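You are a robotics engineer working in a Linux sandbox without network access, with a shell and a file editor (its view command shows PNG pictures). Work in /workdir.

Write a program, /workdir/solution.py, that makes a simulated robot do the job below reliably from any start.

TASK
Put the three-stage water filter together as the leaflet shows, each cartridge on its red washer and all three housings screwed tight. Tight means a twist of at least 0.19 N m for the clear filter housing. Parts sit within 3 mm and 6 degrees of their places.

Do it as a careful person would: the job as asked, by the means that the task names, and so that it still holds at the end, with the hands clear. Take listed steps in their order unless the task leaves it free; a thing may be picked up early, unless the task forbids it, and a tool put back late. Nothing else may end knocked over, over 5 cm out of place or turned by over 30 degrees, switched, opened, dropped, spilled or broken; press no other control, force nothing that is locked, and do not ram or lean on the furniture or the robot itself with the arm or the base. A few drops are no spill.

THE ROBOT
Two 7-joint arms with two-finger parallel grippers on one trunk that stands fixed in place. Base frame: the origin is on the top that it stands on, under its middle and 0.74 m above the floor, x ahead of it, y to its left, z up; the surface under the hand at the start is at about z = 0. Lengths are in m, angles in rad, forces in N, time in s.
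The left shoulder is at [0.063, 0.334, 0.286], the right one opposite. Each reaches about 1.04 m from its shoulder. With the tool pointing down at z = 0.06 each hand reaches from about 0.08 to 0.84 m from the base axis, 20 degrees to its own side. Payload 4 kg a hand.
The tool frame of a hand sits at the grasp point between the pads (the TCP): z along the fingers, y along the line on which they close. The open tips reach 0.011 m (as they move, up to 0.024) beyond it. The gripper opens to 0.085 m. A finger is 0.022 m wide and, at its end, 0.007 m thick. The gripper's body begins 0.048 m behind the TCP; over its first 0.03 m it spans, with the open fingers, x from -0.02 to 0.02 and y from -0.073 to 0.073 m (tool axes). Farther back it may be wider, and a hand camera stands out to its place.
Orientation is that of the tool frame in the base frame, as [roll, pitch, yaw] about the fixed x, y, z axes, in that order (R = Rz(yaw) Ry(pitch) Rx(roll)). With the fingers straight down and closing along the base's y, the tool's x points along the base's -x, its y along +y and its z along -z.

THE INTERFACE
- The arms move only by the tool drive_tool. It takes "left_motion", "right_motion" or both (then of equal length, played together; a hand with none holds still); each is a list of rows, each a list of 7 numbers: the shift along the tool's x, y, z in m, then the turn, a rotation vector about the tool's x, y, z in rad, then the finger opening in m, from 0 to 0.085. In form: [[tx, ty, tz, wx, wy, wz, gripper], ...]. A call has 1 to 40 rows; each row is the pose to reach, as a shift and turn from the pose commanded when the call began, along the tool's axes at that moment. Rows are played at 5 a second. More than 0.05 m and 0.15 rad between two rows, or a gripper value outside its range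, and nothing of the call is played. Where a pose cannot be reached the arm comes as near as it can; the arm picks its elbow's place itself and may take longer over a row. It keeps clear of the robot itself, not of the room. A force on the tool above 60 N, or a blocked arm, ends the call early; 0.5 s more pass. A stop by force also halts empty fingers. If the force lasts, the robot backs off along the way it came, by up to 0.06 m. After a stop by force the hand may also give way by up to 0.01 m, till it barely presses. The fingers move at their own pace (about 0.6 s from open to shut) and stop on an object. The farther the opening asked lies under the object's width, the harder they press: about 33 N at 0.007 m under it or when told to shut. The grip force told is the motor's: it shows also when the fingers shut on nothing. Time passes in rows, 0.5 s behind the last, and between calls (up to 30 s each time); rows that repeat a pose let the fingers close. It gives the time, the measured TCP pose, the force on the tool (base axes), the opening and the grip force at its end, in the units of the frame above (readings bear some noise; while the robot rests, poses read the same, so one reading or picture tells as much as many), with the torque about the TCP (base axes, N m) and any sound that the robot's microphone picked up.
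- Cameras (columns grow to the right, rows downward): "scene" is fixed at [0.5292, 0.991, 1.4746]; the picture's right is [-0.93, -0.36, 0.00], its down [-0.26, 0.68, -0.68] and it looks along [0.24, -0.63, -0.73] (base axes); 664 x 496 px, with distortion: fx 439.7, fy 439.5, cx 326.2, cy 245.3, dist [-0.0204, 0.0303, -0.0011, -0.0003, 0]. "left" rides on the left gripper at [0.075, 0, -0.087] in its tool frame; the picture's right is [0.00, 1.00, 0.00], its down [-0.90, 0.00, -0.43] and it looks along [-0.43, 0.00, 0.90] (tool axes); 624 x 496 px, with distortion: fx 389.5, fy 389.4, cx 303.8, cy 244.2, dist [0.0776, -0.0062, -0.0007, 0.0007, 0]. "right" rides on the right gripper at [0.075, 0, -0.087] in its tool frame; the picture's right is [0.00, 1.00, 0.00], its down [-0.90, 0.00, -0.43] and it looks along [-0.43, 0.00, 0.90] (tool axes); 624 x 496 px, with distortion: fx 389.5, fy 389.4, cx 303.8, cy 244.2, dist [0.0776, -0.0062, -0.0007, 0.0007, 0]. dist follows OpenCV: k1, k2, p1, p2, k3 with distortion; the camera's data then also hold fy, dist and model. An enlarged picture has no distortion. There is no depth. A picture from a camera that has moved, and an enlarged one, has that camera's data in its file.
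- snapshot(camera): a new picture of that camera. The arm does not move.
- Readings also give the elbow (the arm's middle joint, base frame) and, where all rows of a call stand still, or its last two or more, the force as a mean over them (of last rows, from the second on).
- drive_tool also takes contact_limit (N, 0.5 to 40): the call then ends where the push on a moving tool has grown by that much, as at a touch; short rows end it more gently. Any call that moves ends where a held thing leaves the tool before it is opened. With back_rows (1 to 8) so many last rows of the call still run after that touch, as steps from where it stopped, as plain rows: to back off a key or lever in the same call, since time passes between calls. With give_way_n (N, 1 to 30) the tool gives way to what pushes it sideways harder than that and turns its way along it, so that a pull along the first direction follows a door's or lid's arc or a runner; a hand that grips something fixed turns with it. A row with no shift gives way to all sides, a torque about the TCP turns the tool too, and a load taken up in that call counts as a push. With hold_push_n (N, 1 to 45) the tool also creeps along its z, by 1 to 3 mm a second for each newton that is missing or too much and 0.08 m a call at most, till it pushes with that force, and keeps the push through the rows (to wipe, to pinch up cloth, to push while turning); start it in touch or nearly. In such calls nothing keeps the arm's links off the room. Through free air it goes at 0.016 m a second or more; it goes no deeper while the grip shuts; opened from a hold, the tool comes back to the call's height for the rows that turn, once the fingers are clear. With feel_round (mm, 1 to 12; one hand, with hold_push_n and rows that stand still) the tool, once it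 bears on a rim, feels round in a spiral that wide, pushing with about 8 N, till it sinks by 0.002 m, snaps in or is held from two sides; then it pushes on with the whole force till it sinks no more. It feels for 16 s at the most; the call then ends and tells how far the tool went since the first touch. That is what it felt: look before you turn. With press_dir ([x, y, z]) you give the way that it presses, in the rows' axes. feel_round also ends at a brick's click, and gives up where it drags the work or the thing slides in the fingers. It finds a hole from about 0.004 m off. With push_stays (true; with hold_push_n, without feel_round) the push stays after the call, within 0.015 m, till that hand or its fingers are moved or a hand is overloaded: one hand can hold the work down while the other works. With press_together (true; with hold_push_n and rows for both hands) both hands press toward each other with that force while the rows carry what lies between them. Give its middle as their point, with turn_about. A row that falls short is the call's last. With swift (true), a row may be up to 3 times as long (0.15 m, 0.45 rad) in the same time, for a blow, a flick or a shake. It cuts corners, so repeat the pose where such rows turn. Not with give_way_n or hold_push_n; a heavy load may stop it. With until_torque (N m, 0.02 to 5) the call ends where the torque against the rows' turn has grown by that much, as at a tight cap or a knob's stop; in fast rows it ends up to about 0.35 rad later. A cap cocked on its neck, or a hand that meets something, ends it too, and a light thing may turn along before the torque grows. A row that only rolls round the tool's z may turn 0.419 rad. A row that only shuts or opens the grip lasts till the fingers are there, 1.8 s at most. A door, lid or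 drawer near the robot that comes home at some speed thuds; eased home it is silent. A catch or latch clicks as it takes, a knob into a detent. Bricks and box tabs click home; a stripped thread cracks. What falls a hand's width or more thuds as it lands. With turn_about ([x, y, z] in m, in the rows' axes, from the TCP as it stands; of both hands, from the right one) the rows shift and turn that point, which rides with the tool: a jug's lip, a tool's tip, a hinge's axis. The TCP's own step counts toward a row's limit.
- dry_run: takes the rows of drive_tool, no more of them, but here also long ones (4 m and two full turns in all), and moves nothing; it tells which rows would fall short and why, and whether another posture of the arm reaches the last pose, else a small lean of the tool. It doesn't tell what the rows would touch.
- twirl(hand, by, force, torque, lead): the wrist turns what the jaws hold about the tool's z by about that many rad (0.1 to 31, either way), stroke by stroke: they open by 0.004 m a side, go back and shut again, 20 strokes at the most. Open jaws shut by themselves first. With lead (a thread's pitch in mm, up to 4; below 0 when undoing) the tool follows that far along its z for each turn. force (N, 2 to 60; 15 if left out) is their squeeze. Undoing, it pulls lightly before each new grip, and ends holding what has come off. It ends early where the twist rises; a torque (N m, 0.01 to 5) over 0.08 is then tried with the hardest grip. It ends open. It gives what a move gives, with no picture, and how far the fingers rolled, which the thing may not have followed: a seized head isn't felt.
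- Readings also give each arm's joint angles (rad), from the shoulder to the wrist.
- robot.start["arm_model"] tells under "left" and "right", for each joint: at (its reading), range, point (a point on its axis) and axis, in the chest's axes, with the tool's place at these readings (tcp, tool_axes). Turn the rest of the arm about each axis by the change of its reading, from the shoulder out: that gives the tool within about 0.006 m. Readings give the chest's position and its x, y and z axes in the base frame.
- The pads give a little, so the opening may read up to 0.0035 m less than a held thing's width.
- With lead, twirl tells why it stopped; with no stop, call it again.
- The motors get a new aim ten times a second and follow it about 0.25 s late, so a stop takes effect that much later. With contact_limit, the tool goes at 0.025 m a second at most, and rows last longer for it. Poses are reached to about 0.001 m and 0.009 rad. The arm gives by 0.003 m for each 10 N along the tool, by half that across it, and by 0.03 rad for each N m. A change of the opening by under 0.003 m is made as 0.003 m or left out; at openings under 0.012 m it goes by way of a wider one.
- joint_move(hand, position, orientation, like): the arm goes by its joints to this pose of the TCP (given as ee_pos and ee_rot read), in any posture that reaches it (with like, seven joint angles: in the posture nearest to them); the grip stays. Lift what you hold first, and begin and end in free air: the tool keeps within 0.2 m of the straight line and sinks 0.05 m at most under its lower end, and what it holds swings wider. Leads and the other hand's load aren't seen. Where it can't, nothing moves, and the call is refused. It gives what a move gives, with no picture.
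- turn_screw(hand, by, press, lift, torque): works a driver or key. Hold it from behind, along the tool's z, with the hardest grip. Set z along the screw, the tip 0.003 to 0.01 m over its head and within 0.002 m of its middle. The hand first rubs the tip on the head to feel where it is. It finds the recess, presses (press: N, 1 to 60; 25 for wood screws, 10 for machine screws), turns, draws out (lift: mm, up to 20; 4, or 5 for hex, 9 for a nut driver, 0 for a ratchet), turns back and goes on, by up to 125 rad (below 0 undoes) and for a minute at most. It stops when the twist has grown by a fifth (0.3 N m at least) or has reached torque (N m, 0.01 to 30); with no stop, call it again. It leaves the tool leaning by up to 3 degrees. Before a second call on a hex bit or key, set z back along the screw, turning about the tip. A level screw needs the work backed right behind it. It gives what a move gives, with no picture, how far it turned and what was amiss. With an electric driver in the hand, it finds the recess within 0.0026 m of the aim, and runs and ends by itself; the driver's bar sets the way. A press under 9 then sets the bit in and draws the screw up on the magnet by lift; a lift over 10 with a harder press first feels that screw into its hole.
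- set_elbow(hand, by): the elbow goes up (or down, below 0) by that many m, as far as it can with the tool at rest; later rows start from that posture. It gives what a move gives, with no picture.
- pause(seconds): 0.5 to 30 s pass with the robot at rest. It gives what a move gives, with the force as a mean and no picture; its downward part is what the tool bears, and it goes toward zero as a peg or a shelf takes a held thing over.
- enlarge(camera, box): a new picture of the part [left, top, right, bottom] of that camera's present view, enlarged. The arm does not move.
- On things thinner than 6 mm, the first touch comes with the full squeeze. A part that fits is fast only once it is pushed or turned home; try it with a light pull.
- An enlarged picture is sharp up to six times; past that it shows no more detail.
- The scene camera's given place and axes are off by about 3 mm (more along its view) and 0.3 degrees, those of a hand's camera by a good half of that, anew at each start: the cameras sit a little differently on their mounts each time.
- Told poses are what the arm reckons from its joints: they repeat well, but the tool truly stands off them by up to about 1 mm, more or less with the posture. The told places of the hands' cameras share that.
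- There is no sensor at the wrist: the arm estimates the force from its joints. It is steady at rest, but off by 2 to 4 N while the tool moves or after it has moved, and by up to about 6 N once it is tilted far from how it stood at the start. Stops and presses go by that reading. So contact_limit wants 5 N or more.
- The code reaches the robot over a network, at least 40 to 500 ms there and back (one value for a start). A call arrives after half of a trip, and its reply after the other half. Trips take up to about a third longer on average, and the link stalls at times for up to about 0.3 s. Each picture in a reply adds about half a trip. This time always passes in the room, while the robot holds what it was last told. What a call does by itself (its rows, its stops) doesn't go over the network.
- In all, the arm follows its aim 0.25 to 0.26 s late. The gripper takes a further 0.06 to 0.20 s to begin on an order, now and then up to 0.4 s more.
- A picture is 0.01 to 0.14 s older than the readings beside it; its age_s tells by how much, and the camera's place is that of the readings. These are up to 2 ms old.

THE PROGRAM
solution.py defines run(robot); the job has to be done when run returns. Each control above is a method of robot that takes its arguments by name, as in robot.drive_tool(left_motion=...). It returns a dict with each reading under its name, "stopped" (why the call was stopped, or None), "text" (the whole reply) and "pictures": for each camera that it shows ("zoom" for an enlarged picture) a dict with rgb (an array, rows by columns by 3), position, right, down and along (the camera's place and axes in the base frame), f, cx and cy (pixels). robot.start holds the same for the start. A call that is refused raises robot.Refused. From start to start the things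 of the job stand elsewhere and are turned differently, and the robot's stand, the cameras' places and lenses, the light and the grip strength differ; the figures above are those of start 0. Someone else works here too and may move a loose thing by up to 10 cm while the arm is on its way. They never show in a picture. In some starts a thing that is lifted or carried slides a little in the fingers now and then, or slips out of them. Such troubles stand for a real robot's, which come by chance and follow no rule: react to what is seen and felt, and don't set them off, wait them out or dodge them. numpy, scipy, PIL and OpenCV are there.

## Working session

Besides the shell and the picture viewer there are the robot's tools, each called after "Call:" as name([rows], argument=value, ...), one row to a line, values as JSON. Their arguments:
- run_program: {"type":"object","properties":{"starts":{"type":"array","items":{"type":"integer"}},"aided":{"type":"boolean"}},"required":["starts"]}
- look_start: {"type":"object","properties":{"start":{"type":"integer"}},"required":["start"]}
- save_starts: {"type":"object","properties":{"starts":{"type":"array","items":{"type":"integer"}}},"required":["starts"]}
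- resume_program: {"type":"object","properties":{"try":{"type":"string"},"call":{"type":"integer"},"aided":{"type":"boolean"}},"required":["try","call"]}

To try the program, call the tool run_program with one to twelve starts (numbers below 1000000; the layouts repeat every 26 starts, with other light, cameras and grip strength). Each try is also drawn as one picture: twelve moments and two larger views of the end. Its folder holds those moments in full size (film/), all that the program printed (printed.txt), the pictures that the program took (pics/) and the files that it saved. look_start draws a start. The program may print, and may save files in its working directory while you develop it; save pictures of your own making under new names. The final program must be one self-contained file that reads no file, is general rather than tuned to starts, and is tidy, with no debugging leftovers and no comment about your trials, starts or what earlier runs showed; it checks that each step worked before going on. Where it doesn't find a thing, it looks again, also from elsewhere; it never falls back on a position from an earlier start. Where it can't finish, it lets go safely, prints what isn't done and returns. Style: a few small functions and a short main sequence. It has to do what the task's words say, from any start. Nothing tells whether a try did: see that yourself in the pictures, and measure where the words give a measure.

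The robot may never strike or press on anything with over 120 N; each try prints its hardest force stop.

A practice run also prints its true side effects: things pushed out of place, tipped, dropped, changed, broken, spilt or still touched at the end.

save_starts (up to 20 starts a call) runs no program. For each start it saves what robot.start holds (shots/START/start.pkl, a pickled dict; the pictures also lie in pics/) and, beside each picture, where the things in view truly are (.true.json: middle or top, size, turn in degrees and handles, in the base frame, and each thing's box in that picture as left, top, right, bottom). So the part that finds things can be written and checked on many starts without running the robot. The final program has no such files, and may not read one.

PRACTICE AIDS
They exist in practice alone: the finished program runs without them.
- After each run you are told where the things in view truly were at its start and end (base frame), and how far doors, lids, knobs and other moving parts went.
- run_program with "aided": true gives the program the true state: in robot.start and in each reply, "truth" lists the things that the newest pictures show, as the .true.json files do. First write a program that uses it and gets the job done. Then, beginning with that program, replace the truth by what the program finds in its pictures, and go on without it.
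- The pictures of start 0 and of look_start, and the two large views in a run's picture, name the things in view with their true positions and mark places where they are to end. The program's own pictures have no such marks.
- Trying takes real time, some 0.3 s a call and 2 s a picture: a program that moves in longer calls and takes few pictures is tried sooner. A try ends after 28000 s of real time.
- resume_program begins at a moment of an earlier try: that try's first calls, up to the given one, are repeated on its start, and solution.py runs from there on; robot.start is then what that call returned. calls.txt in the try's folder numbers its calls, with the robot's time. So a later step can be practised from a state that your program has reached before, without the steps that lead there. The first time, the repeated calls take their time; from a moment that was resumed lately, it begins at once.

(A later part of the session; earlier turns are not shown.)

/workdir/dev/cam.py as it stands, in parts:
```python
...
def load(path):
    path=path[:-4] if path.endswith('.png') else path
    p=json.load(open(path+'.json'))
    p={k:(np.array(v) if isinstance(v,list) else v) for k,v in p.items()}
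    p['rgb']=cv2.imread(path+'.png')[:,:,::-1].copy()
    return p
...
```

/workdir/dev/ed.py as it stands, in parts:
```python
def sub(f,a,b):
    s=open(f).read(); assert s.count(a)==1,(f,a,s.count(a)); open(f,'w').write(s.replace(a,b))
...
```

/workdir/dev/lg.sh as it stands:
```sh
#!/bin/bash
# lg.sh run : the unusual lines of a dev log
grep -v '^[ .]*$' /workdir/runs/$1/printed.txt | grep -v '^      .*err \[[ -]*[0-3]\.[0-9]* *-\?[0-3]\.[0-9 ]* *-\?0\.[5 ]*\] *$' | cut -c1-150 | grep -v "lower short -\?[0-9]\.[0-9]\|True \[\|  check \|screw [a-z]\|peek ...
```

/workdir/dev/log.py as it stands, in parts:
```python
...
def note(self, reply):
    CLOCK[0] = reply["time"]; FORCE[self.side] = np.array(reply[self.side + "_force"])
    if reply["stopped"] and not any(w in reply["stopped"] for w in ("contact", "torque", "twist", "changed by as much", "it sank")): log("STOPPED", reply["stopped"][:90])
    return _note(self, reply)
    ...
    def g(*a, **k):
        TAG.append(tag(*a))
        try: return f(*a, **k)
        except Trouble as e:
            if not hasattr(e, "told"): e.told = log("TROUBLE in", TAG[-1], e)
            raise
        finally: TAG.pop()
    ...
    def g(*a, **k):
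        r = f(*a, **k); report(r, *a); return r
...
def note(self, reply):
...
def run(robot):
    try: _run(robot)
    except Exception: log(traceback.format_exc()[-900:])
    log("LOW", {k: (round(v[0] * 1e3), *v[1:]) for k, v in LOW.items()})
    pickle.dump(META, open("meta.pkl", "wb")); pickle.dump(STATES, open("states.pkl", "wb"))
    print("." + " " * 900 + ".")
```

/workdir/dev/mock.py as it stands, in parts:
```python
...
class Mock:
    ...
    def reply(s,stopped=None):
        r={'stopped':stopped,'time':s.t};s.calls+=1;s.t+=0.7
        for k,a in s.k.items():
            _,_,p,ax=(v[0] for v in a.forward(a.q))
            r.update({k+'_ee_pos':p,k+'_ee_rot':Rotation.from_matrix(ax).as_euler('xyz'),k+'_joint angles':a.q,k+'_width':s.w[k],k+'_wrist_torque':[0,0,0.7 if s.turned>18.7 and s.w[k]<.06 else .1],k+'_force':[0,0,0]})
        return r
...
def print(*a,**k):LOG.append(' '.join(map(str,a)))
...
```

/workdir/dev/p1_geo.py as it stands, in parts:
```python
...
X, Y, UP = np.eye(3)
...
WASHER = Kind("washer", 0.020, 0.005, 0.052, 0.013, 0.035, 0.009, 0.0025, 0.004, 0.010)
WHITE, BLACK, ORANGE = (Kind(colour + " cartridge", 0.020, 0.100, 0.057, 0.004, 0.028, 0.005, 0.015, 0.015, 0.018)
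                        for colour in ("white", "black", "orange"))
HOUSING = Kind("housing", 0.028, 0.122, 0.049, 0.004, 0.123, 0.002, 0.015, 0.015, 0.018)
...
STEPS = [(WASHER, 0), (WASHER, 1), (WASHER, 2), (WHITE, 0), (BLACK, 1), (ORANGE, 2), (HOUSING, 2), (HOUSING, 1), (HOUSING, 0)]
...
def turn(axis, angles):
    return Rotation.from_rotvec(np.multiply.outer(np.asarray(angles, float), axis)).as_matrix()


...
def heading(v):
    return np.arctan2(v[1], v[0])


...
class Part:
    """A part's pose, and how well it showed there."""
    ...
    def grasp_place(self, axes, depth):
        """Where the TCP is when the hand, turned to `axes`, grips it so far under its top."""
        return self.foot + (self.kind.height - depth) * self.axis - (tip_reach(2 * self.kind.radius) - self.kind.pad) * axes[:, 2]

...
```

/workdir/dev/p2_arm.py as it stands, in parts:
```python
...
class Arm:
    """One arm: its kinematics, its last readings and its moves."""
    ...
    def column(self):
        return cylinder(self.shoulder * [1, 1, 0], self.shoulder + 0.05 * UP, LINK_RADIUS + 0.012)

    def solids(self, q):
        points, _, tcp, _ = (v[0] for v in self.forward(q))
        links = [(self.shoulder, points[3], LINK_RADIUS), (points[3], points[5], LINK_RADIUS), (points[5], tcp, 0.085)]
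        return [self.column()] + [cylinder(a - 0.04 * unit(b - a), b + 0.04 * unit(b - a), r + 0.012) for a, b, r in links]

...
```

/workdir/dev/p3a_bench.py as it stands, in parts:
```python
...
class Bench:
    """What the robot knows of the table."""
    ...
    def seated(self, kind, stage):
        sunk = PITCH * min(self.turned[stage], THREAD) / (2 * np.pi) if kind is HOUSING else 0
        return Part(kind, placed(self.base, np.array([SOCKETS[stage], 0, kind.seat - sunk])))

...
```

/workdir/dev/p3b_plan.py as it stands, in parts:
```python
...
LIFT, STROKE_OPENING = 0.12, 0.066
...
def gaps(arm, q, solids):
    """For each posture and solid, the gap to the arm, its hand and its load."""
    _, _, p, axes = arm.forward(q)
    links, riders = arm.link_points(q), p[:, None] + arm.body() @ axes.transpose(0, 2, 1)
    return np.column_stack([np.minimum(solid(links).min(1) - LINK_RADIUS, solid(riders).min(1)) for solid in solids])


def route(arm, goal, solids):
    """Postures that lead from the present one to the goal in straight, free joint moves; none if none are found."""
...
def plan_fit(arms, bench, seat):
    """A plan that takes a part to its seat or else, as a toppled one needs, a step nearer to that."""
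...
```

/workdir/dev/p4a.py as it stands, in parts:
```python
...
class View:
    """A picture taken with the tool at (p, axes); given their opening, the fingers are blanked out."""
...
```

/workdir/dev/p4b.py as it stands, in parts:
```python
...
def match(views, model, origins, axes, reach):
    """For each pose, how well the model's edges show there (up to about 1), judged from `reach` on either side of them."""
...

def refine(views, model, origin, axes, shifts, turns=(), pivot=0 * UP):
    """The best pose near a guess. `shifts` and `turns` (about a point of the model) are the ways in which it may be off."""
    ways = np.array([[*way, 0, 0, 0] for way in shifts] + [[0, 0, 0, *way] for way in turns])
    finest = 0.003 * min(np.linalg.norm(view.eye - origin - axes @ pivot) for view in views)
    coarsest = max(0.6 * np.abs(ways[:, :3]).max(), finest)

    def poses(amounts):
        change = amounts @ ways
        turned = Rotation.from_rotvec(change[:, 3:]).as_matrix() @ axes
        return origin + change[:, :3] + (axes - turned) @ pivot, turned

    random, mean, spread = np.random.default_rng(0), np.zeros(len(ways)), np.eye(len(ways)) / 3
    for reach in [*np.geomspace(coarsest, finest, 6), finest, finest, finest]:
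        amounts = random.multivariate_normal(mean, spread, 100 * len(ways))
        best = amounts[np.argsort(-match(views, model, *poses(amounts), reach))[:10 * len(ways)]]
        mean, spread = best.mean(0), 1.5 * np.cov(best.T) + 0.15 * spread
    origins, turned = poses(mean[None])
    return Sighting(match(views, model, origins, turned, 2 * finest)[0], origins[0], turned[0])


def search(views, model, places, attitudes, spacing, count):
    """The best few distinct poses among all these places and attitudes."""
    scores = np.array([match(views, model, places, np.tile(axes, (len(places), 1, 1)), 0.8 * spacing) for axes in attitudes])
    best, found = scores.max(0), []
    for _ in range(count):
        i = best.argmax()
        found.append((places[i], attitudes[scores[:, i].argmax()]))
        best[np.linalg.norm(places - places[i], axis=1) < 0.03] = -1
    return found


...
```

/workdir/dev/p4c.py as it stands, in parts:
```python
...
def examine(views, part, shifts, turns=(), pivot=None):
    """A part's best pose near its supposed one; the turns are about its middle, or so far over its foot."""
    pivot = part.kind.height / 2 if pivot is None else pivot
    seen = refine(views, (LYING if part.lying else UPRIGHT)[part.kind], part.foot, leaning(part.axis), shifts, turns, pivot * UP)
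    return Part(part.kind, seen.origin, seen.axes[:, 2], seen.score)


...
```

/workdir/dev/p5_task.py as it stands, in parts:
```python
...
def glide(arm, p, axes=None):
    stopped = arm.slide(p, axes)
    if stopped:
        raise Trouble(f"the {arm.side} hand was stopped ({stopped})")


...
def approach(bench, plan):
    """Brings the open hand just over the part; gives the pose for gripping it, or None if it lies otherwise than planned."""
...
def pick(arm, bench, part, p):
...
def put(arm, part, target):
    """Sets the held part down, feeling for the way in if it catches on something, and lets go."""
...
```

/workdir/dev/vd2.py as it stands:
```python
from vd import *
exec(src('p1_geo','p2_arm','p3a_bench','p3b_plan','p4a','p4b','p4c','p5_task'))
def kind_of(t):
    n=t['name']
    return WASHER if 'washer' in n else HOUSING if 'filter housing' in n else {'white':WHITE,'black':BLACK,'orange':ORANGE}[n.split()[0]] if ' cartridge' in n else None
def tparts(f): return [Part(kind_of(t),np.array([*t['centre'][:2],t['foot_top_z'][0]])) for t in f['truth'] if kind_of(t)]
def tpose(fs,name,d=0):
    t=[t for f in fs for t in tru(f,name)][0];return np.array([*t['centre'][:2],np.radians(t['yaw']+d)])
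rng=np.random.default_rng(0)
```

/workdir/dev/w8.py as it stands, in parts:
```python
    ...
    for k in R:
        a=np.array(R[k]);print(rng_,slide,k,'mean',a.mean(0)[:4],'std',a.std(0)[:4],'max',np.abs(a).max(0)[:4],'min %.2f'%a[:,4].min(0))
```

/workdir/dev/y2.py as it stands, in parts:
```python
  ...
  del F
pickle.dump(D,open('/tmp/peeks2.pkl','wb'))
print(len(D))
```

```bash
cd /workdir/dev && cat > y4.py <<'E'
from vd2 import *
D=pickle.load(open('/tmp/peeks2.pkl','rb'))
S0=open('p4b.py').read()
i=S0.index('def refine');j=S0.index('def search')
base=S0[i:j]
prior=float(sys.argv[1])
exec(base.replace("-match(views, model, *poses(amounts), reach))",f"{prior} * (amounts ** 2).sum(1) - match(views, model, *poses(amounts), reach))"))
R={}
for r,f,k,T,c,rgb in D:
    A=f['axes'];g=Part(k,f['p']-Part(k,0*UP).grasp_place(A,k.depth));H=turn(UP,heading(A[:,0]))
    d=(T['centre']-g.middle)@H*1e3;tilt=round(np.degrees(np.arcsin(A[2,0]))/10)*10
    if f['tag'][0]!='peek' or abs(tilt)>40 or np.abs(d).max()>14 or T['tilt']>10: continue
    v=View(c,rgb,f['p'],A,f['width'])
    g.foot[2]-=.004
    on=np.linalg.norm(np.cross(v.eye-g.foot,g.axis))<.045 and k is not HOUSING and len(sys.argv)>2
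    S=examine([v],g,[.012*UP,.004*H[:,0]],[] if on else [.06*A[:,1]],k.height-k.depth)
    e=(S.middle-T['centre'])@H*1e3
    R.setdefault((k.name[:5],tilt>=20),[]).append(np.r_[e[0],e[2],np.degrees(S.axis@H)[0]*(T['tilt']<2),((S.foot-T['centre'])@H)[0]*1e3 if T['tilt']<2 else 0,S.score])
    if T['tilt']>=2 or abs(e[0])>2 or abs(e[2])>3: print('  ',r,k.name,tilt,'true',d,T['tilt'],'err',e,np.degrees(S.axis@H)[0].round(1),round(S.score,2))
for k in sorted(R):
    a=np.array(R[k]);print(prior,k,len(a),'mean',a.mean(0)[:4],'std',a.std(0)[:4],'max',np.abs(a).max(0)[:4],'min %.2f'%a[:,4].min(0))
E
(python3 y4.py 0 > /tmp/a.txt &  python3 y4.py 0.03 > /tmp/b.txt; wait); (python3 y4.py 0.015 on > /tmp/c.txt &  python3 y4.py 0.06 > /tmp/d.txt; wait); cat /tmp/a.txt /tmp/b.txt /tmp/d.txt /tmp/c.txt
```

```text
   019_start4 housing -30 true [ 0.51  0.34 -0.1 ] 1 err [-2.   -0.34 -1.39] -0.5 0.68
   019_start6 housing -30 true [ 0.53 -0.3   0.21] 0 err [-2.47  0.3  -1.55] -1.2 0.7
   019_start10 housing -20 true [ 0.69 -1.16 -4.16] 2 err [-1.25  1.15  0.18] 1.3 0.65
   019_start11 housing -30 true [-0.58 -0.    0.02] 0 err [-2.65  0.01 -2.85] -1.6 0.7
   019_start13 housing -30 true [ 0.54 -0.55 -2.59] 2 err [-0.61  0.55 -0.7 ] 1.0 0.74
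   018_start5 orange cartridge -30 true [-1.21  0.02 -0.9 ] 4 err [ 0.56 -0.02  0.31] 4.0 0.77
   018_start12 white cartridge 0 true [0.52 1.16 0.37] 1 err [ 2.12 -1.16  3.16] 1.5 0.47
   017_start14 housing -30 true [-0.64  0.01  0.1 ] 0 err [-1.78 -0.01 -3.17] -1.2 0.72
   020_start19 housing 0 true [ -2.49   0.77 -11.48] 2 err [-0.48 -0.77  0.31] 1.5 0.61
   020_start19 housing -30 true [-2.77 -0.43 -0.09] 3 err [-0.57  0.43 -2.67] 2.2 0.66
   021_start17 white cartridge 0 true [-0.59 -0.18  0.07] 0 err [2.03 0.18 0.84] 0.3 0.69
   021_start18 white cartridge -30 true [ 0.76 -0.09  0.58] 1 err [-2.35  0.09  0.4 ] 1.3 0.49
   021_start21 white cartridge -20 true [ 1.18 -0.29 -0.27] 0 err [-2.29  0.29  0.3 ] 1.7 0.62
   021_start21 housing -10 true [-0.86 -0.19 -0.65] 1 err [3.07 0.2  9.61] 0.6 0.56
   024_start23 housing -30 true [ 1.65 -0.5   0.12] 0 err [-2.09  0.49 -2.39] -1.3 0.7
   026_start1 housing -30 true [1.03 0.64 0.1 ] 0 err [-2.5  -0.64 -3.43] -1.2 0.71
   026_start12 white cartridge 0 true [0.37 0.53 0.67] 0 err [ 2.84 -0.53  3.01] 1.0 0.47
   027_start13 housing -30 true [ 0.03  0.5  -4.59] 3 err [-0.57 -0.49 -0.01] 2.8 0.7
   027_start18 white cartridge 30 true [-1.38 -0.47 -3.7 ] 0 err [8.66 0.46 7.7 ] -7.4 0.66
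   027_start18 white cartridge 30 true [ 0.7   0.7  -4.01] 4 err [ 1.06 -0.7   2.73] -3.8 0.63
   027_start18 white cartridge 30 true [-1.74  0.08 -3.11] 0 err [ 9.39 -0.07  7.74] -7.7 0.66
   027_start18 white cartridge 30 true [ 0.21  0.31 -3.12] 4 err [ 1.07 -0.31  0.02] -4.0 0.65
   027_start18 white cartridge 30 true [-1.43  0.53 -3.91] 0 err [ 8.48 -0.53  6.55] -7.9 0.63
   027_start18 white cartridge 30 true [ 0.26  0.52 -3.  ] 4 err [ 0.93 -0.51  1.53] -3.4 0.64
   027_start21 housing 0 true [ 0.83  0.   -0.48] 0 err [ 0.89 -0.    4.13] 0.5 0.66
   027_start7 white cartridge -30 true [0.54 0.57 0.19] 0 err [-3.62 -0.57 -0.35] 1.1 0.46
   027_start7 housing -30 true [ 1.17  0.45 -0.19] 0 err [-2.26 -0.45 -2.38] -1.2 0.72
   027_start9 housing -30 true [-1.05 -0.79 -0.69] 3 err [-1.62  0.79 -2.11] 2.1 0.72
0.0 ('black', False) 33 mean [0.31 0.08 0.11 0.22] std [0.74 0.73 0.47 0.66] max [1.63 2.31 1.46 1.64] min 0.65
0.0 ('housi', False) 84 mean [-0.21 -0.36 -0.34  0.21] std [1.02 1.65 0.59 0.85] max [3.07 9.61 1.95 2.47] min 0.39
0.0 ('orang', False) 32 mean [0.23 0.18 0.11 0.12] std [0.53 0.66 0.33 0.49] max [1.32 1.77 0.92 1.48] min 0.72
0.0 ('orang', True) 1 mean [ 0.84  1.6  -0.34  1.14] std [0. 0. 0. 0.] max [0.84 1.6  0.34 1.14] min 0.40
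0.0 ('white', False) 37 mean [0.6  1.09 0.64 0.04] std [1.28 0.79 0.48 1.51] max [3.62 3.16 1.89 4.56] min 0.46
0.0 ('white', True) 6 mean [ 4.93  4.38 -3.84  7.77] std [3.92 3.08 3.84 7.77] max [ 9.39  7.74  7.94 16.11] min 0.63
   019_start4 housing -30 true [ 0.51  0.34 -0.1 ] 1 err [-2.   -0.34 -1.39] -0.5 0.68
   019_start6 housing -30 true [ 0.53 -0.3   0.21] 0 err [-2.47  0.3  -1.55] -1.2 0.7
   019_start10 housing -20 true [ 0.69 -1.16 -4.16] 2 err [-1.25  1.15  0.18] 1.3 0.65
   019_start11 housing -30 true [-0.58 -0.    0.02] 0 err [-2.65  0.01 -2.85] -1.6 0.7
   019_start13 housing -30 true [ 0.54 -0.55 -2.59] 2 err [-0.61  0.55 -0.7 ] 1.0 0.74
   018_start5 orange cartridge -30 true [-1.21  0.02 -0.9 ] 4 err [ 0.56 -0.02  0.31] 4.0 0.77
   018_start12 white cartridge 0 true [0.52 1.16 0.37] 1 err [ 2.12 -1.16  3.16] 1.5 0.47
   017_start14 housing -30 true [-0.64  0.01  0.1 ] 0 err [-1.78 -0.01 -3.17] -1.2 0.72
   020_start19 housing 0 true [ -2.49   0.77 -11.48] 2 err [-0.48 -0.77  0.31] 1.5 0.61
   020_start19 housing -30 true [-2.77 -0.43 -0.09] 3 err [-0.57  0.43 -2.67] 2.2 0.66
   021_start17 white cartridge 0 true [-0.59 -0.18  0.07] 0 err [2.03 0.18 0.84] 0.3 0.69
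   021_start18 white cartridge -30 true [ 0.76 -0.09  0.58] 1 err [-2.35  0.09  0.4 ] 1.3 0.49
   021_start21 white cartridge -20 true [ 1.18 -0.29 -0.27] 0 err [-2.29  0.29  0.3 ] 1.7 0.62
   021_start21 housing -10 true [-0.86 -0.19 -0.65] 1 err [3.07 0.2  9.61] 0.6 0.56
   024_start23 housing -30 true [ 1.65 -0.5   0.12] 0 err [-2.09  0.49 -2.39] -1.3 0.7
   026_start1 housing -30 true [1.03 0.64 0.1 ] 0 err [-2.5  -0.64 -3.43] -1.2 0.71
   026_start12 white cartridge 0 true [0.37 0.53 0.67] 0 err [ 2.84 -0.53  3.01] 1.0 0.47
   027_start13 housing -30 true [ 0.03  0.5  -4.59] 3 err [-0.57 -0.49 -0.01] 2.8 0.7
   027_start18 white cartridge 30 true [-1.38 -0.47 -3.7 ] 0 err [8.66 0.46 7.7 ] -7.4 0.66
   027_start18 white cartridge 30 true [ 0.7   0.7  -4.01] 4 err [ 1.06 -0.7   2.73] -3.8 0.63
   027_start18 white cartridge 30 true [-1.74  0.08 -3.11] 0 err [ 9.39 -0.07  7.74] -7.7 0.66
   027_start18 white cartridge 30 true [ 0.21  0.31 -3.12] 4 err [ 1.07 -0.31  0.02] -4.0 0.65
   027_start18 white cartridge 30 true [-1.43  0.53 -3.91] 0 err [ 8.48 -0.53  6.55] -7.9 0.63
   027_start18 white cartridge 30 true [ 0.26  0.52 -3.  ] 4 err [ 0.93 -0.51  1.53] -3.4 0.64
   027_start21 housing 0 true [ 0.83  0.   -0.48] 0 err [ 0.89 -0.    4.13] 0.5 0.66
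   027_start7 white cartridge -30 true [0.54 0.57 0.19] 0 err [-3.62 -0.57 -0.35] 1.1 0.46
   027_start7 housing -30 true [ 1.17  0.45 -0.19] 0 err [-2.26 -0.45 -2.38] -1.2 0.72
   027_start9 housing -30 true [-1.05 -0.79 -0.69] 3 err [-1.62  0.79 -2.11] 2.1 0.72
0.03 ('black', False) 33 mean [0.31 0.08 0.11 0.22] std [0.74 0.73 0.47 0.66] max [1.63 2.31 1.46 1.64] min 0.65
0.03 ('housi', False) 84 mean [-0.21 -0.36 -0.34  0.21] std [1.02 1.65 0.59 0.85] max [3.07 9.61 1.95 2.47] min 0.39
0.03 ('orang', False) 32 mean [0.23 0.18 0.11 0.12] std [0.53 0.66 0.33 0.49] max [1.32 1.77 0.92 1.48] min 0.72
0.03 ('orang', True) 1 mean [ 0.84  1.6  -0.34  1.14] std [0. 0. 0. 0.] max [0.84 1.6  0.34 1.14] min 0.40
0.03 ('white', False) 37 mean [0.6  1.09 0.64 0.04] std [1.28 0.79 0.48 1.51] max [3.62 3.16 1.89 4.56] min 0.46
0.03 ('white', True) 6 mean [ 4.93  4.38 -3.84  7.77] std [3.92 3.08 3.84 7.77] max [ 9.39  7.74  7.94 16.11] min 0.63
   019_start4 housing -30 true [ 0.51  0.34 -0.1 ] 1 err [-2.   -0.34 -1.39] -0.5 0.68
   019_start6 housing -30 true [ 0.53 -0.3   0.21] 0 err [-2.47  0.3  -1.55] -1.2 0.7
   019_start10 housing -20 true [ 0.69 -1.16 -4.16] 2 err [-1.25  1.15  0.18] 1.3 0.65
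   019_start11 housing -30 true [-0.58 -0.    0.02] 0 err [-2.65  0.01 -2.85] -1.6 0.7
   019_start13 housing -30 true [ 0.54 -0.55 -2.59] 2 err [-0.61  0.55 -0.7 ] 1.0 0.74
   018_start5 orange cartridge -30 true [-1.21  0.02 -0.9 ] 4 err [ 0.56 -0.02  0.31] 4.0 0.77
   018_start12 white cartridge 0 true [0.52 1.16 0.37] 1 err [ 2.12 -1.16  3.16] 1.5 0.47
   017_start14 housing -30 true [-0.64  0.01  0.1 ] 0 err [-1.78 -0.01 -3.17] -1.2 0.72
   020_start19 housing 0 true [ -2.49   0.77 -11.48] 2 err [-0.48 -0.77  0.31] 1.5 0.61
   020_start19 housing -30 true [-2.77 -0.43 -0.09] 3 err [-0.57  0.43 -2.67] 2.2 0.66
   021_start17 white cartridge 0 true [-0.59 -0.18  0.07] 0 err [2.03 0.18 0.84] 0.3 0.69
   021_start18 white cartridge -30 true [ 0.76 -0.09  0.58] 1 err [-2.35  0.09  0.4 ] 1.3 0.49
   021_start21 white cartridge -20 true [ 1.18 -0.29 -0.27] 0 err [-2.29  0.29  0.3 ] 1.7 0.62
   021_start21 housing -10 true [-0.86 -0.19 -0.65] 1 err [3.07 0.2  9.61] 0.6 0.56
   024_start23 housing -30 true [ 1.65 -0.5   0.12] 0 err [-2.09  0.49 -2.39] -1.3 0.7
   026_start1 housing -30 true [1.03 0.64 0.1 ] 0 err [-2.5  -0.64 -3.43] -1.2 0.71
   026_start12 white cartridge 0 true [0.37 0.53 0.67] 0 err [ 2.84 -0.53  3.01] 1.0 0.47
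   027_start13 housing -30 true [ 0.03  0.5  -4.59] 3 err [-0.57 -0.49 -0.01] 2.8 0.7
   027_start18 white cartridge 30 true [-1.38 -0.47 -3.7 ] 0 err [8.66 0.46 7.7 ] -7.4 0.66
   027_start18 white cartridge 30 true [ 0.7   0.7  -4.01] 4 err [ 1.06 -0.7   2.73] -3.8 0.63
   027_start18 white cartridge 30 true [-1.74  0.08 -3.11] 0 err [ 9.39 -0.07  7.74] -7.7 0.66
   027_start18 white cartridge 30 true [ 0.21  0.31 -3.12] 4 err [ 1.07 -0.31  0.02] -4.0 0.65
   027_start18 white cartridge 30 true [-1.43  0.53 -3.91] 0 err [ 8.48 -0.53  6.55] -7.9 0.63
   027_start18 white cartridge 30 true [ 0.26  0.52 -3.  ] 4 err [ 0.93 -0.51  1.53] -3.4 0.64
   027_start21 housing 0 true [ 0.83  0.   -0.48] 0 err [ 0.89 -0.    4.13] 0.5 0.66
   027_start7 white cartridge -30 true [0.54 0.57 0.19] 0 err [-3.62 -0.57 -0.35] 1.1 0.46
   027_start7 housing -30 true [ 1.17  0.45 -0.19] 0 err [-2.26 -0.45 -2.38] -1.2 0.72
   027_start9 housing -30 true [-1.05 -0.79 -0.69] 3 err [-1.62  0.79 -2.11] 2.1 0.72
0.06 ('black', False) 33 mean [0.31 0.08 0.11 0.22] std [0.74 0.73 0.47 0.66] max [1.63 2.31 1.46 1.64] min 0.65
0.06 ('housi', False) 84 mean [-0.21 -0.36 -0.34  0.21] std [1.02 1.65 0.59 0.85] max [3.07 9.61 1.95 2.47] min 0.39
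0.06 ('orang', False) 32 mean [0.23 0.18 0.11 0.12] std [0.53 0.66 0.33 0.49] max [1.32 1.77 0.92 1.48] min 0.72
0.06 ('orang', True) 1 mean [ 0.84  1.6  -0.34  1.14] std [0. 0. 0. 0.] max [0.84 1.6  0.34 1.14] min 0.40
0.06 ('white', False) 37 mean [0.6  1.09 0.64 0.04] std [1.28 0.79 0.48 1.51] max [3.62 3.16 1.89 4.56] min 0.46
0.06 ('white', True) 6 mean [ 4.93  4.38 -3.84  7.77] std [3.92 3.08 3.84 7.77] max [ 9.39  7.74  7.94 16.11] min 0.63
   019_start4 housing -30 true [ 0.51  0.34 -0.1 ] 1 err [-2.   -0.34 -1.39] -0.5 0.68
   019_start6 housing -30 true [ 0.53 -0.3   0.21] 0 err [-2.47  0.3  -1.55] -1.2 0.7
   019_start10 housing -20 true [ 0.69 -1.16 -4.16] 2 err [-1.25  1.15  0.18] 1.3 0.65
   019_start11 housing -30 true [-0.58 -0.    0.02] 0 err [-2.65  0.01 -2.85] -1.6 0.7
   019_start13 housing -30 true [ 0.54 -0.55 -2.59] 2 err [-0.61  0.55 -0.7 ] 1.0 0.74
   018_start5 orange cartridge -30 true [-1.21  0.02 -0.9 ] 4 err [ 0.56 -0.02  0.31] 4.0 0.77
   018_start12 white cartridge 0 true [0.52 1.16 0.37] 1 err [ 2.12 -1.16  3.16] 1.5 0.47
   017_start14 housing -30 true [-0.64  0.01  0.1 ] 0 err [-1.78 -0.01 -3.17] -1.2 0.72
   020_start19 housing 0 true [ -2.49   0.77 -11.48] 2 err [-0.48 -0.77  0.31] 1.5 0.61
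   020_start19 housing -30 true [-2.77 -0.43 -0.09] 3 err [-0.57  0.43 -2.67] 2.2 0.66
   021_start17 white cartridge 0 true [-0.59 -0.18  0.07] 0 err [2.03 0.18 0.84] 0.3 0.69
   021_start18 white cartridge -30 true [ 0.76 -0.09  0.58] 1 err [-2.35  0.09  0.4 ] 1.3 0.49
   021_start21 white cartridge -20 true [ 1.18 -0.29 -0.27] 0 err [-2.29  0.29  0.3 ] 1.7 0.62
   021_start21 housing -10 true [-0.86 -0.19 -0.65] 1 err [3.07 0.2  9.61] 0.6 0.56
   024_start23 housing -30 true [ 1.65 -0.5   0.12] 0 err [-2.09  0.49 -2.39] -1.3 0.7
   026_start1 housing -30 true [1.03 0.64 0.1 ] 0 err [-2.5  -0.64 -3.43] -1.2 0.71
   026_start12 white cartridge 0 true [0.37 0.53 0.67] 0 err [ 2.84 -0.53  3.01] 1.0 0.47
   027_start13 housing -30 true [ 0.03  0.5  -4.59] 3 err [-0.57 -0.49 -0.01] 2.8 0.7
   027_start18 white cartridge 30 true [-1.38 -0.47 -3.7 ] 0 err [2.07 0.47 1.33] 0.0 0.57
   027_start18 white cartridge 30 true [ 0.7   0.7  -4.01] 4 err [-1.59 -0.7   5.17] 0.0 0.53
   027_start18 white cartridge 30 true [-1.74  0.08 -3.11] 0 err [ 2.3  -0.08  0.74] 0.0 0.56
   027_start18 white cartridge 30 true [ 0.21  0.31 -3.12] 4 err [-1.12 -0.31 -0.78] 0.0 0.55
   027_start18 white cartridge 30 true [ 0.26  0.52 -3.  ] 4 err [-1.29 -0.52  1.37] 0.0 0.56
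   027_start21 housing 0 true [ 0.83  0.   -0.48] 0 err [ 0.89 -0.    4.13] 0.5 0.66
   027_start7 white cartridge -30 true [0.54 0.57 0.19] 0 err [-3.62 -0.57 -0.35] 1.1 0.46
   027_start7 housing -30 true [ 1.17  0.45 -0.19] 0 err [-2.26 -0.45 -2.38] -1.2 0.72
   027_start9 housing -30 true [-1.05 -0.79 -0.69] 3 err [-1.62  0.79 -2.11] 2.1 0.72
0.015 ('black', False) 33 mean [0.31 0.08 0.11 0.22] std [0.74 0.73 0.47 0.66] max [1.63 2.31 1.46 1.64] min 0.65
0.015 ('housi', False) 84 mean [-0.21 -0.36 -0.34  0.21] std [1.02 1.65 0.59 0.85] max [3.07 9.61 1.95 2.47] min 0.39
0.015 ('orang', False) 32 mean [0.23 0.18 0.11 0.12] std [0.53 0.66 0.33 0.49] max [1.32 1.77 0.92 1.48] min 0.72
0.015 ('orang', True) 1 mean [ 1.83 -2.36  0.    1.83] std [0. 0. 0. 0.] max [1.83 2.36 0.   1.83] min 0.42
0.015 ('white', False) 37 mean [0.6  1.09 0.64 0.04] std [1.28 0.79 0.48 1.51] max [3.62 3.16 1.89 4.56] min 0.46
0.015 ('white', True) 6 mean [0.39 1.63 0.   1.06] std [1.74 1.8  0.   1.06] max [2.3  5.17 0.   2.3 ] min 0.53
```

```bash
cd /workdir/dev && sed -i 's/reach))"))$/reach))"),sys.modules["vd2"].__dict__)/; s/if T\[.tilt.\]>=2 or abs(e\[0\])>2 or abs(e\[2\])>3:/if T["tilt"]>=3 or abs(e[0])>2.7 or abs(e[2])>4:/' y4.py && (python3 y4.py 0.015 > /tmp/a.txt &  python3 y4.py 0.04 > /tmp/b.txt; wait); cat /tmp/a.txt /tmp/b.txt
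```

```text
   018_start5 orange cartridge -30 true [-1.21  0.02 -0.9 ] 4 err [ 0.37 -0.02  0.19] 3.8 0.77
   020_start19 housing -30 true [-2.77 -0.43 -0.09] 3 err [-0.48  0.43 -2.58] 2.2 0.67
   027_start13 housing -30 true [ 0.03  0.5  -4.59] 3 err [-0.55 -0.49 -0.  ] 2.8 0.7
   027_start18 white cartridge 30 true [ 0.7   0.7  -4.01] 4 err [ 0.99 -0.7   2.59] -3.8 0.63
   027_start18 white cartridge 30 true [ 0.21  0.31 -3.12] 4 err [ 1.13 -0.31  1.32] -3.7 0.64
   027_start18 white cartridge 30 true [ 0.26  0.52 -3.  ] 4 err [ 0.78 -0.51  1.73] -3.1 0.64
   027_start9 housing -30 true [-1.05 -0.79 -0.69] 3 err [-1.59  0.79 -2.08] 2.1 0.72
0.015 ('black', False) 33 mean [0.32 0.1  0.12 0.21] std [0.67 0.57 0.41 0.65] max [1.44 1.84 1.32 1.51] min 0.65
0.015 ('housi', False) 84 mean [-0.24 -0.46 -0.33  0.17] std [0.84 1.11 0.49 0.8 ] max [2.4  3.36 1.64 1.97] min 0.39
0.015 ('orang', False) 32 mean [0.2  0.16 0.1  0.1 ] std [0.52 0.65 0.32 0.5 ] max [1.27 1.75 0.86 1.51] min 0.72
0.015 ('orang', True) 1 mean [ 1.62 -1.47 -0.42  1.99] std [0. 0. 0. 0.] max [1.62 1.47 0.42 1.99] min 0.46
0.015 ('white', False) 37 mean [0.7  0.97 0.46 0.3 ] std [0.9  0.68 0.38 1.03] max [2.57 2.88 1.36 2.68] min 0.46
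0.015 ('white', True) 6 mean [1.21 1.37 0.34 0.43] std [0.52 0.73 0.53 0.9 ] max [2.21 2.59 1.46 2.11] min 0.56
   018_start5 orange cartridge -30 true [-1.21  0.02 -0.9 ] 4 err [ 0.1  -0.02  0.04] 3.5 0.77
   020_start19 housing -30 true [-2.77 -0.43 -0.09] 3 err [-0.41  0.43 -2.54] 2.2 0.67
   027_start13 housing -30 true [ 0.03  0.5  -4.59] 3 err [-0.74 -0.49 -0.2 ] 2.6 0.69
   027_start18 white cartridge 30 true [ 0.7   0.7  -4.01] 4 err [ 0.9  -0.7   2.66] -3.6 0.63
   027_start18 white cartridge 30 true [ 0.21  0.31 -3.12] 4 err [ 1.11 -0.31  2.11] -3.5 0.63
   027_start18 white cartridge 30 true [ 0.26  0.52 -3.  ] 4 err [ 0.81 -0.51  1.55] -3.2 0.64
   027_start9 housing -30 true [-1.05 -0.79 -0.69] 3 err [-1.58  0.79 -2.08] 2.0 0.73
0.04 ('black', False) 33 mean [0.27 0.01 0.08 0.21] std [0.61 0.55 0.34 0.64] max [1.42 1.81 1.07 1.44] min 0.65
0.04 ('housi', False) 84 mean [-0.22 -0.49 -0.31  0.17] std [0.75 0.94 0.44 0.78] max [2.31 3.28 1.49 1.89] min 0.39
0.04 ('orang', False) 32 mean [0.16 0.12 0.07 0.1 ] std [0.51 0.63 0.29 0.5 ] max [1.21 1.73 0.75 1.49] min 0.72
0.04 ('orang', True) 1 mean [ 2.24 -0.53 -1.59  3.63] std [0. 0. 0. 0.] max [2.24 0.53 1.59 3.63] min 0.45
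0.04 ('white', False) 37 mean [0.76 0.83 0.29 0.5 ] std [0.72 0.57 0.4  0.92] max [2.34 2.41 1.09 2.67] min 0.46
0.04 ('white', True) 6 mean [1.38 1.56 0.15 0.78] std [0.49 0.69 0.18 0.84] max [2.22 2.66 0.48 2.14] min 0.56
```

```bash
cd /workdir/dev && python3 - <<'E'
from ed import *
sub('p4b.py',"best = amounts[np.argsort(-match(views, model, *poses(amounts), reach))[:10 * len(ways)]]",
"best = amounts[np.argsort(0.03 * (amounts ** 2).sum(1) - match(views, model, *poses(amounts), reach))[:10 * len(ways)]]")
sub('log.py','''    print("." + " " * 900 + ".")\n''','')
E
./lg.sh 027_start2 | cut -c1-190 | head -60; cat f1.py f4.py f5.py
```

```text
131   lower short 20.3 [-0.9  2.4 -0.5]
131    put washer 0.68 moved [ 0.   0.  -0.3] err [ 0.7  0.3 -1.6]
135   FEEL [ -0.8   0.6 -13.3] True
166   lower short 10.4 [-2.1  2.   0. ]
195   lower short 11.3 [1.4 3.2 0.9]
220   DROP 0.07 [ 0.7 -1.6  0. ]
      white cartridge [291.5 145.3  37.1] 0.85 err [ 0.2 -0.3 -1.1] tilt 101 vs 100.6
299 == white cartridge left lying to [257.2 112.5   4. ] tilt 45 cost 1.5 5.3
326   see white cartridge 0.38 False [-2.  -1.4 -1.1] tilt 101 vs 100.6
328   see white cartridge 0.48 False [ 0.6 -0.5 -0.3] tilt 101 vs 101.6
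340    peek white cartridge -0.04 moved [-1.6 -0.8 -7.6] err [-0.4 -0.4 -8. ] tilt 100 vs 96.8
347 TROUBLE in ('peek', 'white cartridge', None) the left arm does not get on (no free way)
      white cartridge [291.9 145.   38.7] 0.76 err [ 0.5  0.3 -0.3] tilt 101 vs 101.6
418 == white cartridge left lying to [257.2 112.5   4. ] tilt 60 cost 0.8 7.3
439   see white cartridge 0.54 False [ 1.2  0.2 -0.3] tilt 101 vs 101.6
441   see white cartridge 0.59 False [ 0.7  0.2 -0.3] tilt 101 vs 101.6
452    peek white cartridge 0.02 moved [2.4 1.2 3.2] err [2.6 1.8 0.7] tilt 101 vs 99.5
460 TROUBLE in ('peek', 'white cartridge', None) the left arm does not get on (no free way)
      white cartridge [292.1 145.6  38.7] 0.75 err [ 0.8 -0.4 -0.3] tilt 101 vs 101.6
532 == white cartridge left lying to [257.2 112.5   4. ] tilt 60 cost 0.8 7.5
552   see white cartridge 0.53 False [ 1.  -0.2 -0.3] tilt 101 vs 101.6
553   see white cartridge 0.56 False [ 1.3 -0.1 -0.3] tilt 101 vs 101.6
563    peek white cartridge 0.12 moved [10.3  5.2  0. ] err [11.1  6.1 -1.5] tilt 101 vs 98.5
571 TROUBLE in ('peek', 'white cartridge', None) the left arm does not get on (no free way)
      white cartridge [292.9 145.8  38.7] 0.72 err [ 0.6 -0.  -0.3] tilt 101 vs 101.6
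642 == white cartridge left lying to [257.2 112.5   4. ] tilt 90 cost 0.9 3.8
664   see white cartridge 0.69 False [ 0.6 -0.2 -0.3] tilt 101 vs 101.6
665   see white cartridge 0.65 False [ 1.3 -0.2 -0.3] tilt 101 vs 101.6
683    peek white cartridge 0.58 moved [-2.8 -4.8  6.5] err [-2.5 -4.1  3.6]
686 STOPPED stopped in row 1 (left hand): the force on the tool passed its limit at 63 N (the readings
686 TROUBLE in ('put', 'white cartridge') the left hand was stopped (stopped in row 1 (left hand): the force on the tool passed its limit at 63 N (the
697    peek white cartridge 0.36 moved [-3.3 -1.7  0.1] err [0.7 0.5 0.6] tilt 101 vs 102.5
      white cartridge [290.4 144.6  38.7] 0.72 err [ 0.2  0.5 -0.3] tilt 102 vs 101.6
775 == white cartridge left lying to [257.2 112.5   4. ] tilt 60 cost 0.9 7.4
795   see white cartridge 0.46 False [-0.2 -0.3 -0.3] tilt 102 vs 101.6
796   see white cartridge 0.47 False [ 0.  -0.3 -0.3] tilt 102 vs 101.6
809    peek white cartridge 0.06 moved [ 2.   1.  11.5] err [ 2.9  0.7 11.1] tilt 102 vs 96.6
816 TROUBLE in ('peek', 'white cartridge', None) the left arm does not get on (no free way)
Giving up: the left arm does not get on (no free way). Not done: fitting the white cartridge of stage 1, fitting the black cartridge of stage 2, fitti
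# replays read_bench states of a run: f1.py run stateindex
from vd2 import *
KINDS={k.name:k for k in(WASHER,WHITE,BLACK,ORANGE,HOUSING)}
def state(r,i):
    S=pickle.load(open(f'/workdir/runs/{r}/states.pkl','rb'));end,n,d=S[i];d=pickle.loads(d)
    for k in('loose','homes'):d[k]=[Part(KINDS[a],b,c) for a,b,c in d[k]]
    d['fitted']=STEPS[:d['fitted']]
    return end,n,Bench(**d),len(S)
def tinfo(F,part):
    name={"w":"washer" if part.kind is WASHER else "white","b":"black","o":"orange","h":"filter housing"}[part.kind.name[0]]
    c=[t for f in F for t in f['truth'] if name in t['name'] and (part.kind not in SIDES or 'cartridge' in t['name'])]
    if not c:return '-'
    t=min(c,key=lambda t:np.linalg.norm(t['centre']-part.middle))
    return f"err {((part.middle-t['centre'])*1e3).round(1)} tilt {t['tilt']} vs {np.degrees(np.arccos(part.axis[2])):.0f} yaw {t['yaw']} vs {np.degrees(heading(part.axis)):.0f}"
if __name__=='__main__':
  for r in sys.argv[1:]:
    r,i=r.split(':');end,n,b,ns=state(r,int(i));F=views_of(r,globals())[end-n:end];t=time.time()
    try:read_bench([f['view'] for f in F],b)
    except Trouble as e:print(r,'TROUBLE',e,f'{time.time()-t:.0f}s');continue
    print(r,ns,n,f'{time.time()-t:.0f}s',len(b.fitted))
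    for p in b.loose:print('   ',p.kind.name,p.foot*1e3,f'{p.score:.2f}',tinfo(F,p))
from mock import *
import mock
from builtins import print
def cases(n,count=8):
    rng=np.random.default_rng(n);m=Mock(n);arms=[Arm(m,'left'),Arm(m,'right')];arms[0].other,arms[1].other=arms[::-1];b0=Bench();withdraw(arms);survey(arms,b0)
    for c in range(count):
        k=[3,4,5,6,7,8,6,8][c%8];b=replace(b0,loose=[replace(p) for p in b0.loose],fitted=[],turned=[20.,20.,20.])
        for kind,st in STEPS[:k+1]:
            seat=b.seated(kind,st);p=min((p for p in b.loose if p.kind is kind),key=lambda p:np.linalg.norm(p.foot-seat.foot))
            if len(b.fitted)<k:b.loose.remove(p);b.fitted.append((kind,st))
        home=p.foot.copy()
        while True:
            a=rng.uniform(0,2*np.pi);p.axis=np.array([np.cos(a),np.sin(a),0]);p.foot=np.append(home[:2]+rng.normal(0,.035,2)+.015*p.axis[:2],kind.radius+.002)
            S=b.solids(p)[1:]+[x.column() for x in arms];del S[6:10]
            if clearance(np.vstack([p.points(),p.middle]),S)>0.001:break
        yield m,arms,b,p,seat,k
if __name__=='__main__':
  for n in map(int,sys.argv[1:]):
    for m,arms,b,p,seat,k in cases(n):
        b.loose=[q for q in b.loose];t=time.time();ok=None
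        for h in b.free_homes(p):
            ok=plan_move(arms,b,p,h,from_above)
            if ok:break
        G=list(grasps(p))
        picks={(a.side[0],round(np.degrees(g[0]))) for g in G for a in arms if work_stance(a,p,g,from_above,b.solids(p),a.q)} if not ok else ''
        puts={(a.side[0],round(np.degrees(g[0]))) for g in G[::3] for a in arms for h in b.free_homes(p) if work_stance(a,h,g,from_above,b.solids(p),a.q)} if not ok else ''
        print(n,k,p.kind.name[:2],'OK' if ok else 'NO',p.middle[:2],round(np.degrees(heading(p.axis))),sorted(picks),sorted(puts),flush=True)
from f4 import *
for n in map(int,sys.argv[1:]):
    for m,arms,b,p,seat,k in cases(n):
        t=time.time();seq=[];info=(p.middle[:2],round(np.degrees(heading(p.axis))));b.loose=[q for q in b.loose if q is p or q.kind is not HOUSING or p.kind is not HOUSING]
        try:
            for i in range(6):
                pl=plan_fit(arms,b,seat)
                seq.append('fit' if pl.target is seat else 'other' if pl.part is not p else 'lay' if pl.target.lying else 'stand' if pl.target.at_rest else 'spare')
                if pl.target is seat:break
                pl.part.foot,pl.part.axis=pl.target.foot,pl.target.axis
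        except Trouble:seq.append('NO')
        print(n,k,p.kind.name[:2],'-'.join(seq),*info,f'{time.time()-t:.0f}s',flush=True)
```

```bash
cd /workdir/dev && cat mock.py | head -120; cat par.sh; tail -5 /workdir/runs/027_start2/printed.txt | cut -c1-600
```

```text
import pickle,sys,time,traceback
import numpy as np
exec(''.join(open('/workdir/dev/'+f+'.py').read() for f in('p1_geo','p2_arm','p3a_bench','p3b_plan','p4a','p4b','p4c','p5_task')))
np.set_printoptions(precision=3,suppress=True,linewidth=200)
L=pickle.load(open('/workdir/dev/layouts.pkl','rb'))
def world(s,jit=None):
    T=L[s%26];g=lambda k:[t for t in T if k in t['name']]
    pose=lambda t,d=0:np.array([*t['centre'][:2],np.radians(t['yaw']+d)])+(0 if jit is None else jit.uniform(-1,1,3)*[.015,.008,.08])
    w=pose(g('white sed')[0]);loose=[]
    for x,c in((0,WHITE),(0.07,BLACK),(-0.07,ORANGE)):
        loose+=[Part(c,placed(w,np.array([x,0,0.004]))),Part(WASHER,placed(w,np.array([x,-0.093,0.013])))]
    h=pose(g('housing tray')[0])
    for x,y in((-0.062,-0.045),(0.062,-0.045),(0,0.045)):loose.append(Part(HOUSING,placed(h,np.array([x,y,0.004]))))
    return Bench(pose(g('base')[0]),pose(g('leaflet')[0],-90),loose,[replace(p) for p in loose])
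class Mock:
    class Refused(Exception):pass
    def __init__(s,n):
        s.start=pickle.load(open(f'/workdir/shots/{n%26}/start.pkl','rb'));s.bench=world(n,np.random.default_rng(n) if n>=26 else None)
        s.k={k:Arm(s,k) for k in('left','right')};s.t=0;s.calls=0;s.turned=0;s.warn=[];s.w={k:0.085 for k in s.k}
        for a in s.k.values():a.q=a.follow(a.q,a.p,a.axes)
    def reply(s,stopped=None):
        r={'stopped':stopped,'time':s.t};s.calls+=1;s.t+=0.7
        for k,a in s.k.items():
            _,_,p,ax=(v[0] for v in a.forward(a.q))
            r.update({k+'_ee_pos':p,k+'_ee_rot':Rotation.from_matrix(ax).as_euler('xyz'),k+'_joint angles':a.q,k+'_width':s.w[k],k+'_wrist_torque':[0,0,0.7 if s.turned>18.7 and s.w[k]<.06 else .1],k+'_force':[0,0,0]})
        return r
    def pause(s,seconds):s.t+=seconds;return s.reply()
    def joint_move(s,hand,position,orientation,like):
        a=s.k[hand];s.t+=np.abs(a.q-like).max()/0.45;a.q=np.array(like);s.turned=0;return s.reply()
    def drive_tool(s,left_motion=None,right_motion=None,**kw):
        k='left' if left_motion else 'right';rows=np.array(left_motion or right_motion);a=s.k[k]
        assert 1<=len(rows)<=40
        d=np.diff(np.vstack([np.zeros(7),rows]),axis=0)
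        assert np.linalg.norm(d[:,:3],axis=1).max()<=.05 and (np.linalg.norm(d[:,3:6],axis=1).max()<=.15 or np.abs(d[:,3:5]).max()<1e-9) and 0<=rows[-1,6]<=.085,rows
        _,_,p,ax=(v[0] for v in a.forward(a.q))
        for r in rows:
            a.q=a.follow(a.q,p+ax@r[:3],ax@Rotation.from_rotvec(r[3:6]).as_matrix());s.t+=0.2
            if a.slack(a.q)<-0.0:s.warn.append(f'limit {k} {a.q.round(2)} '+' '.join(f.name for f in traceback.extract_stack()[-6:-2]))
        o=rows[-1,6];s.w[k]=o+0.012 if min(abs(o-0.028),abs(o-0.044))<1e-6 else o
        if abs(o-.044)<1e-6:s.turned+=np.linalg.norm(rows[-1,3:6])
        return s.reply()
class Cam:
    def calibrate(s,v):pass
class V:pass
def _look(s):s.camera=Cam();v=V();v.bench=s.robot.bench;v.p=s.p;return v
Arm.look=_look
def find_fixture(v,name,known=None):return v[0].bench.base
def read_bench(v,b):
    LOG.append(len(v))
    if not b.homes:
        w=v[0].bench;b.base,b.leaflet,b.loose,b.homes=w.base,w.leaflet,w.loose,w.homes
def anyhow(v,part,shift):return replace(part,score=1)
def examine(v,part,*a):return replace(part,score=1)
LOG=[]
_print=print
def print(*a,**k):LOG.append(' '.join(map(str,a)))
if __name__=='__main__':
  for n in map(int,sys.argv[1:]):
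    m=Mock(n);t=time.time();LOG.clear()
    try:run(m);res=LOG
    except Exception as e:res='FAIL '+traceback.format_exc()[-500:]
    _print(n,res,f'sim {m.t:.0f}s calls {m.calls} cpu {time.time()-t:.0f}s',m.warn[:1],flush=True)
#!/bin/bash
# par.sh script from to
export OMP_NUM_THREADS=1 OPENBLAS_NUM_THREADS=1
(python3 $1 $(seq $2 2 $3) > /tmp/a.txt 2>&1 & python3 $1 $(seq $(($2+1)) 2 $3) > /tmp/b.txt 2>&1; wait); sort -s -n -k1,1 /tmp/a.txt /tmp/b.txt
814   lower short 5.2 [ 2.2  2.5 -0.9]
816 TROUBLE in ('peek', 'white cartridge', None) the left arm does not get on (no free way)
Giving up: the left arm does not get on (no free way). Not done: fitting the white cartridge of stage 1, fitting the black cartridge of stage 2, fitting the orange cartridge of stage 3, fitting the housing of stage 3, fitting the housing of stage 2, fitting the housing of stage 1, tightening stage 1, tightening stage 2, tightening stage 3.
819 LOW {}
.                                                                                                                                                                                                                                                                                                                                                                                                                                                                                                                                                                                                                       
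```

```bash
cd /workdir/dev && cat > y5.py <<'E'
from mock import *
from builtins import print
KINDS={k.name:k for k in(WASHER,WHITE,BLACK,ORANGE,HOUSING)}
def state(r,i):
    S=pickle.load(open(f'/workdir/runs/{r}/states.pkl','rb'));end,n,d=S[i];d=pickle.loads(d)
    for k in('loose','homes'):d[k]=[Part(KINDS[a],b,c) for a,b,c in d[k]]
    d['fitted']=STEPS[:d['fitted']]
    return end,n,Bench(**d),len(S)
def setup(r,i,j):
    n=int(r.split('start')[1]);m=Mock(n);arms=[Arm(m,'left'),Arm(m,'right')];arms[0].other,arms[1].other=arms[::-1]
    b=state(r,i)[2];end=state(r,j)[0];M=pickle.load(open(f'/workdir/runs/{r}/meta.pkl','rb'))
    for f in M[:end]: m.k[f['side']].q=f['q']
    for a in arms:a.note(m.reply())
    return m,arms,b
if __name__=='__main__':
    m,arms,b=setup(sys.argv[1],int(sys.argv[2]),int(sys.argv[3]))
    pl=plan_fit(arms,b,b.seated(*STEPS[len(b.fitted)]));a=pl.arm
    print(b.base,b.leaflet,[(p.kind.name[:2],p.foot) for p in b.loose])
    print(a.side,pl.part.foot,pl.part.axis,pl.target.foot,'\npick',pl.pick.cost,pl.pick.q,pl.pick.axes[:,2],'\nput',pl.put.cost,pl.put.q,pl.put.axes[:,2],'\nlow',a.low,a.high)
    p=approach(b,pl);pick(a,b,pl.part,p);glide(a,a.p+LIFT*UP)
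    S=b.solids(pl.part)+[a.column()]+a.other.solids(a.other.q)
    print('other',a.other.q,a.other.p)
    print(gaps(a,np.array([a.q,pl.put.q]),S)*1e3//1)
    print(gaps(a,np.linspace(a.q,pl.put.q,12),S).min(1),gaps(a,np.linspace(a.q,pl.put.q,12),S).argmin(1))
    t=time.time();print(route(a,pl.put.q,S),time.time()-t)
E
python3 y5.py 027_start2 2 1; python3 y5.py 027_start18 2 1
```

```text
[ 0.241 -0.188  1.24 ] [ 0.483 -0.156  3.035] [('bl', array([0.254, 0.043, 0.004])), ('or', array([0.26 , 0.182, 0.004])), ('ho', array([ 0.178, -0.575,  0.004])), ('ho', array([ 0.278, -0.53 ,  0.004])), ('ho', array([ 0.201, -0.452,  0.004])), ('wh', array([0.292, 0.145, 0.039]))]
left [0.292 0.145 0.039] [ 0.873  0.445 -0.2  ] [0.257 0.113 0.004] 
pick 1.5508590219439118 [ 0.311  0.85   0.351  1.652 -0.6    1.685 -0.151] [-0.743 -0.379 -0.551] 
put 5.316795196094017 [-1.39  -0.77  -2.364  1.793  0.052  1.319 -2.319] [ 0.183  0.683 -0.707] 
low [-3.054 -2.199 -3.054  0.035 -3.054 -2.042 -3.054] [3.054 2.199 3.054 2.531 3.054 2.042 3.054]
other [-0.665 -0.187 -0.023  1.756 -0.002  1.567 -2.501] [ 0.252 -0.47   0.39 ]
[[ 119.  242.  293.  436.  157.  178.   76.   66.   26. 1008.  968.   88.   39.  685.  630.  561.  413.  420.  331.  339.  250.  259.  186.  454.  464.  537.  534.]
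 [ 117.  129.   23.  140.   99.   38.  189.  228.  188.  733.  693.   32.   39.  458.  429.  357.  279.  293.  229.  244.  182.  196.  185.  145.  139.  214.  224.]]
[ 0.027  0.003 -0.029 -0.056 -0.034 -0.017  0.017  0.05   0.092  0.088  0.045  0.023] [8 8 8 8 8 8 7 7 5 5 2 2]
[] 3.035038948059082
[ 0.213  0.193 -1.582] [ 0.498  0.179 -2.931] [('bl', array([0.254, 0.435, 0.004])), ('or', array([0.272, 0.574, 0.004])), ('ho', array([ 0.235, -0.114,  0.004])), ('ho', array([ 0.147, -0.051,  0.004])), ('ho', array([ 0.144, -0.175,  0.004])), ('wh', array([0.247, 0.511, 0.026]))]
left [0.247 0.511 0.026] [-0.978  0.023  0.208] [0.463 0.502 0.   ] 
pick 1.8933854656155154 [-0.735  0.145  0.     2.271  0.185  0.888 -2.512] [-0.208  0.005 -0.978] 
put 2.58075438960085 [-1.854  1.587 -1.21   1.855 -0.217  0.819  2.046] [ 0.707 -0.707 -0.   ] 
low [-3.054 -2.199 -3.054  0.035 -3.054 -2.042 -3.054] [3.054 2.199 3.054 2.531 3.054 2.042 3.054]
other [ 0.726 -0.045 -0.134  1.637 -0.003  1.552 -2.426] [ 0.249 -0.106  0.39 ]
[[126. 430. 332. 240. 125. 324. 142. 208. 168. 790. 750.  50.  45. 537. 478. 600. 170. 180. 242. 252. 320. 329.  98. 634. 595. 378. 348.]
 [132. 543. 551.  83. 132. 405.  80.  15.  19. 970. 930. 121.  53. 592. 563. 678. 242. 252. 311. 320. 384. 392. 203. 818. 818. 705. 531.]]
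[ 0.046  0.015 -0.011 -0.005 -0.012 -0.016 -0.002  0.02   0.01  -0.005 -0.005  0.015] [12 11 11 11 11 11 11  6  6  8  8  7]
[] 3.1899945735931396
```

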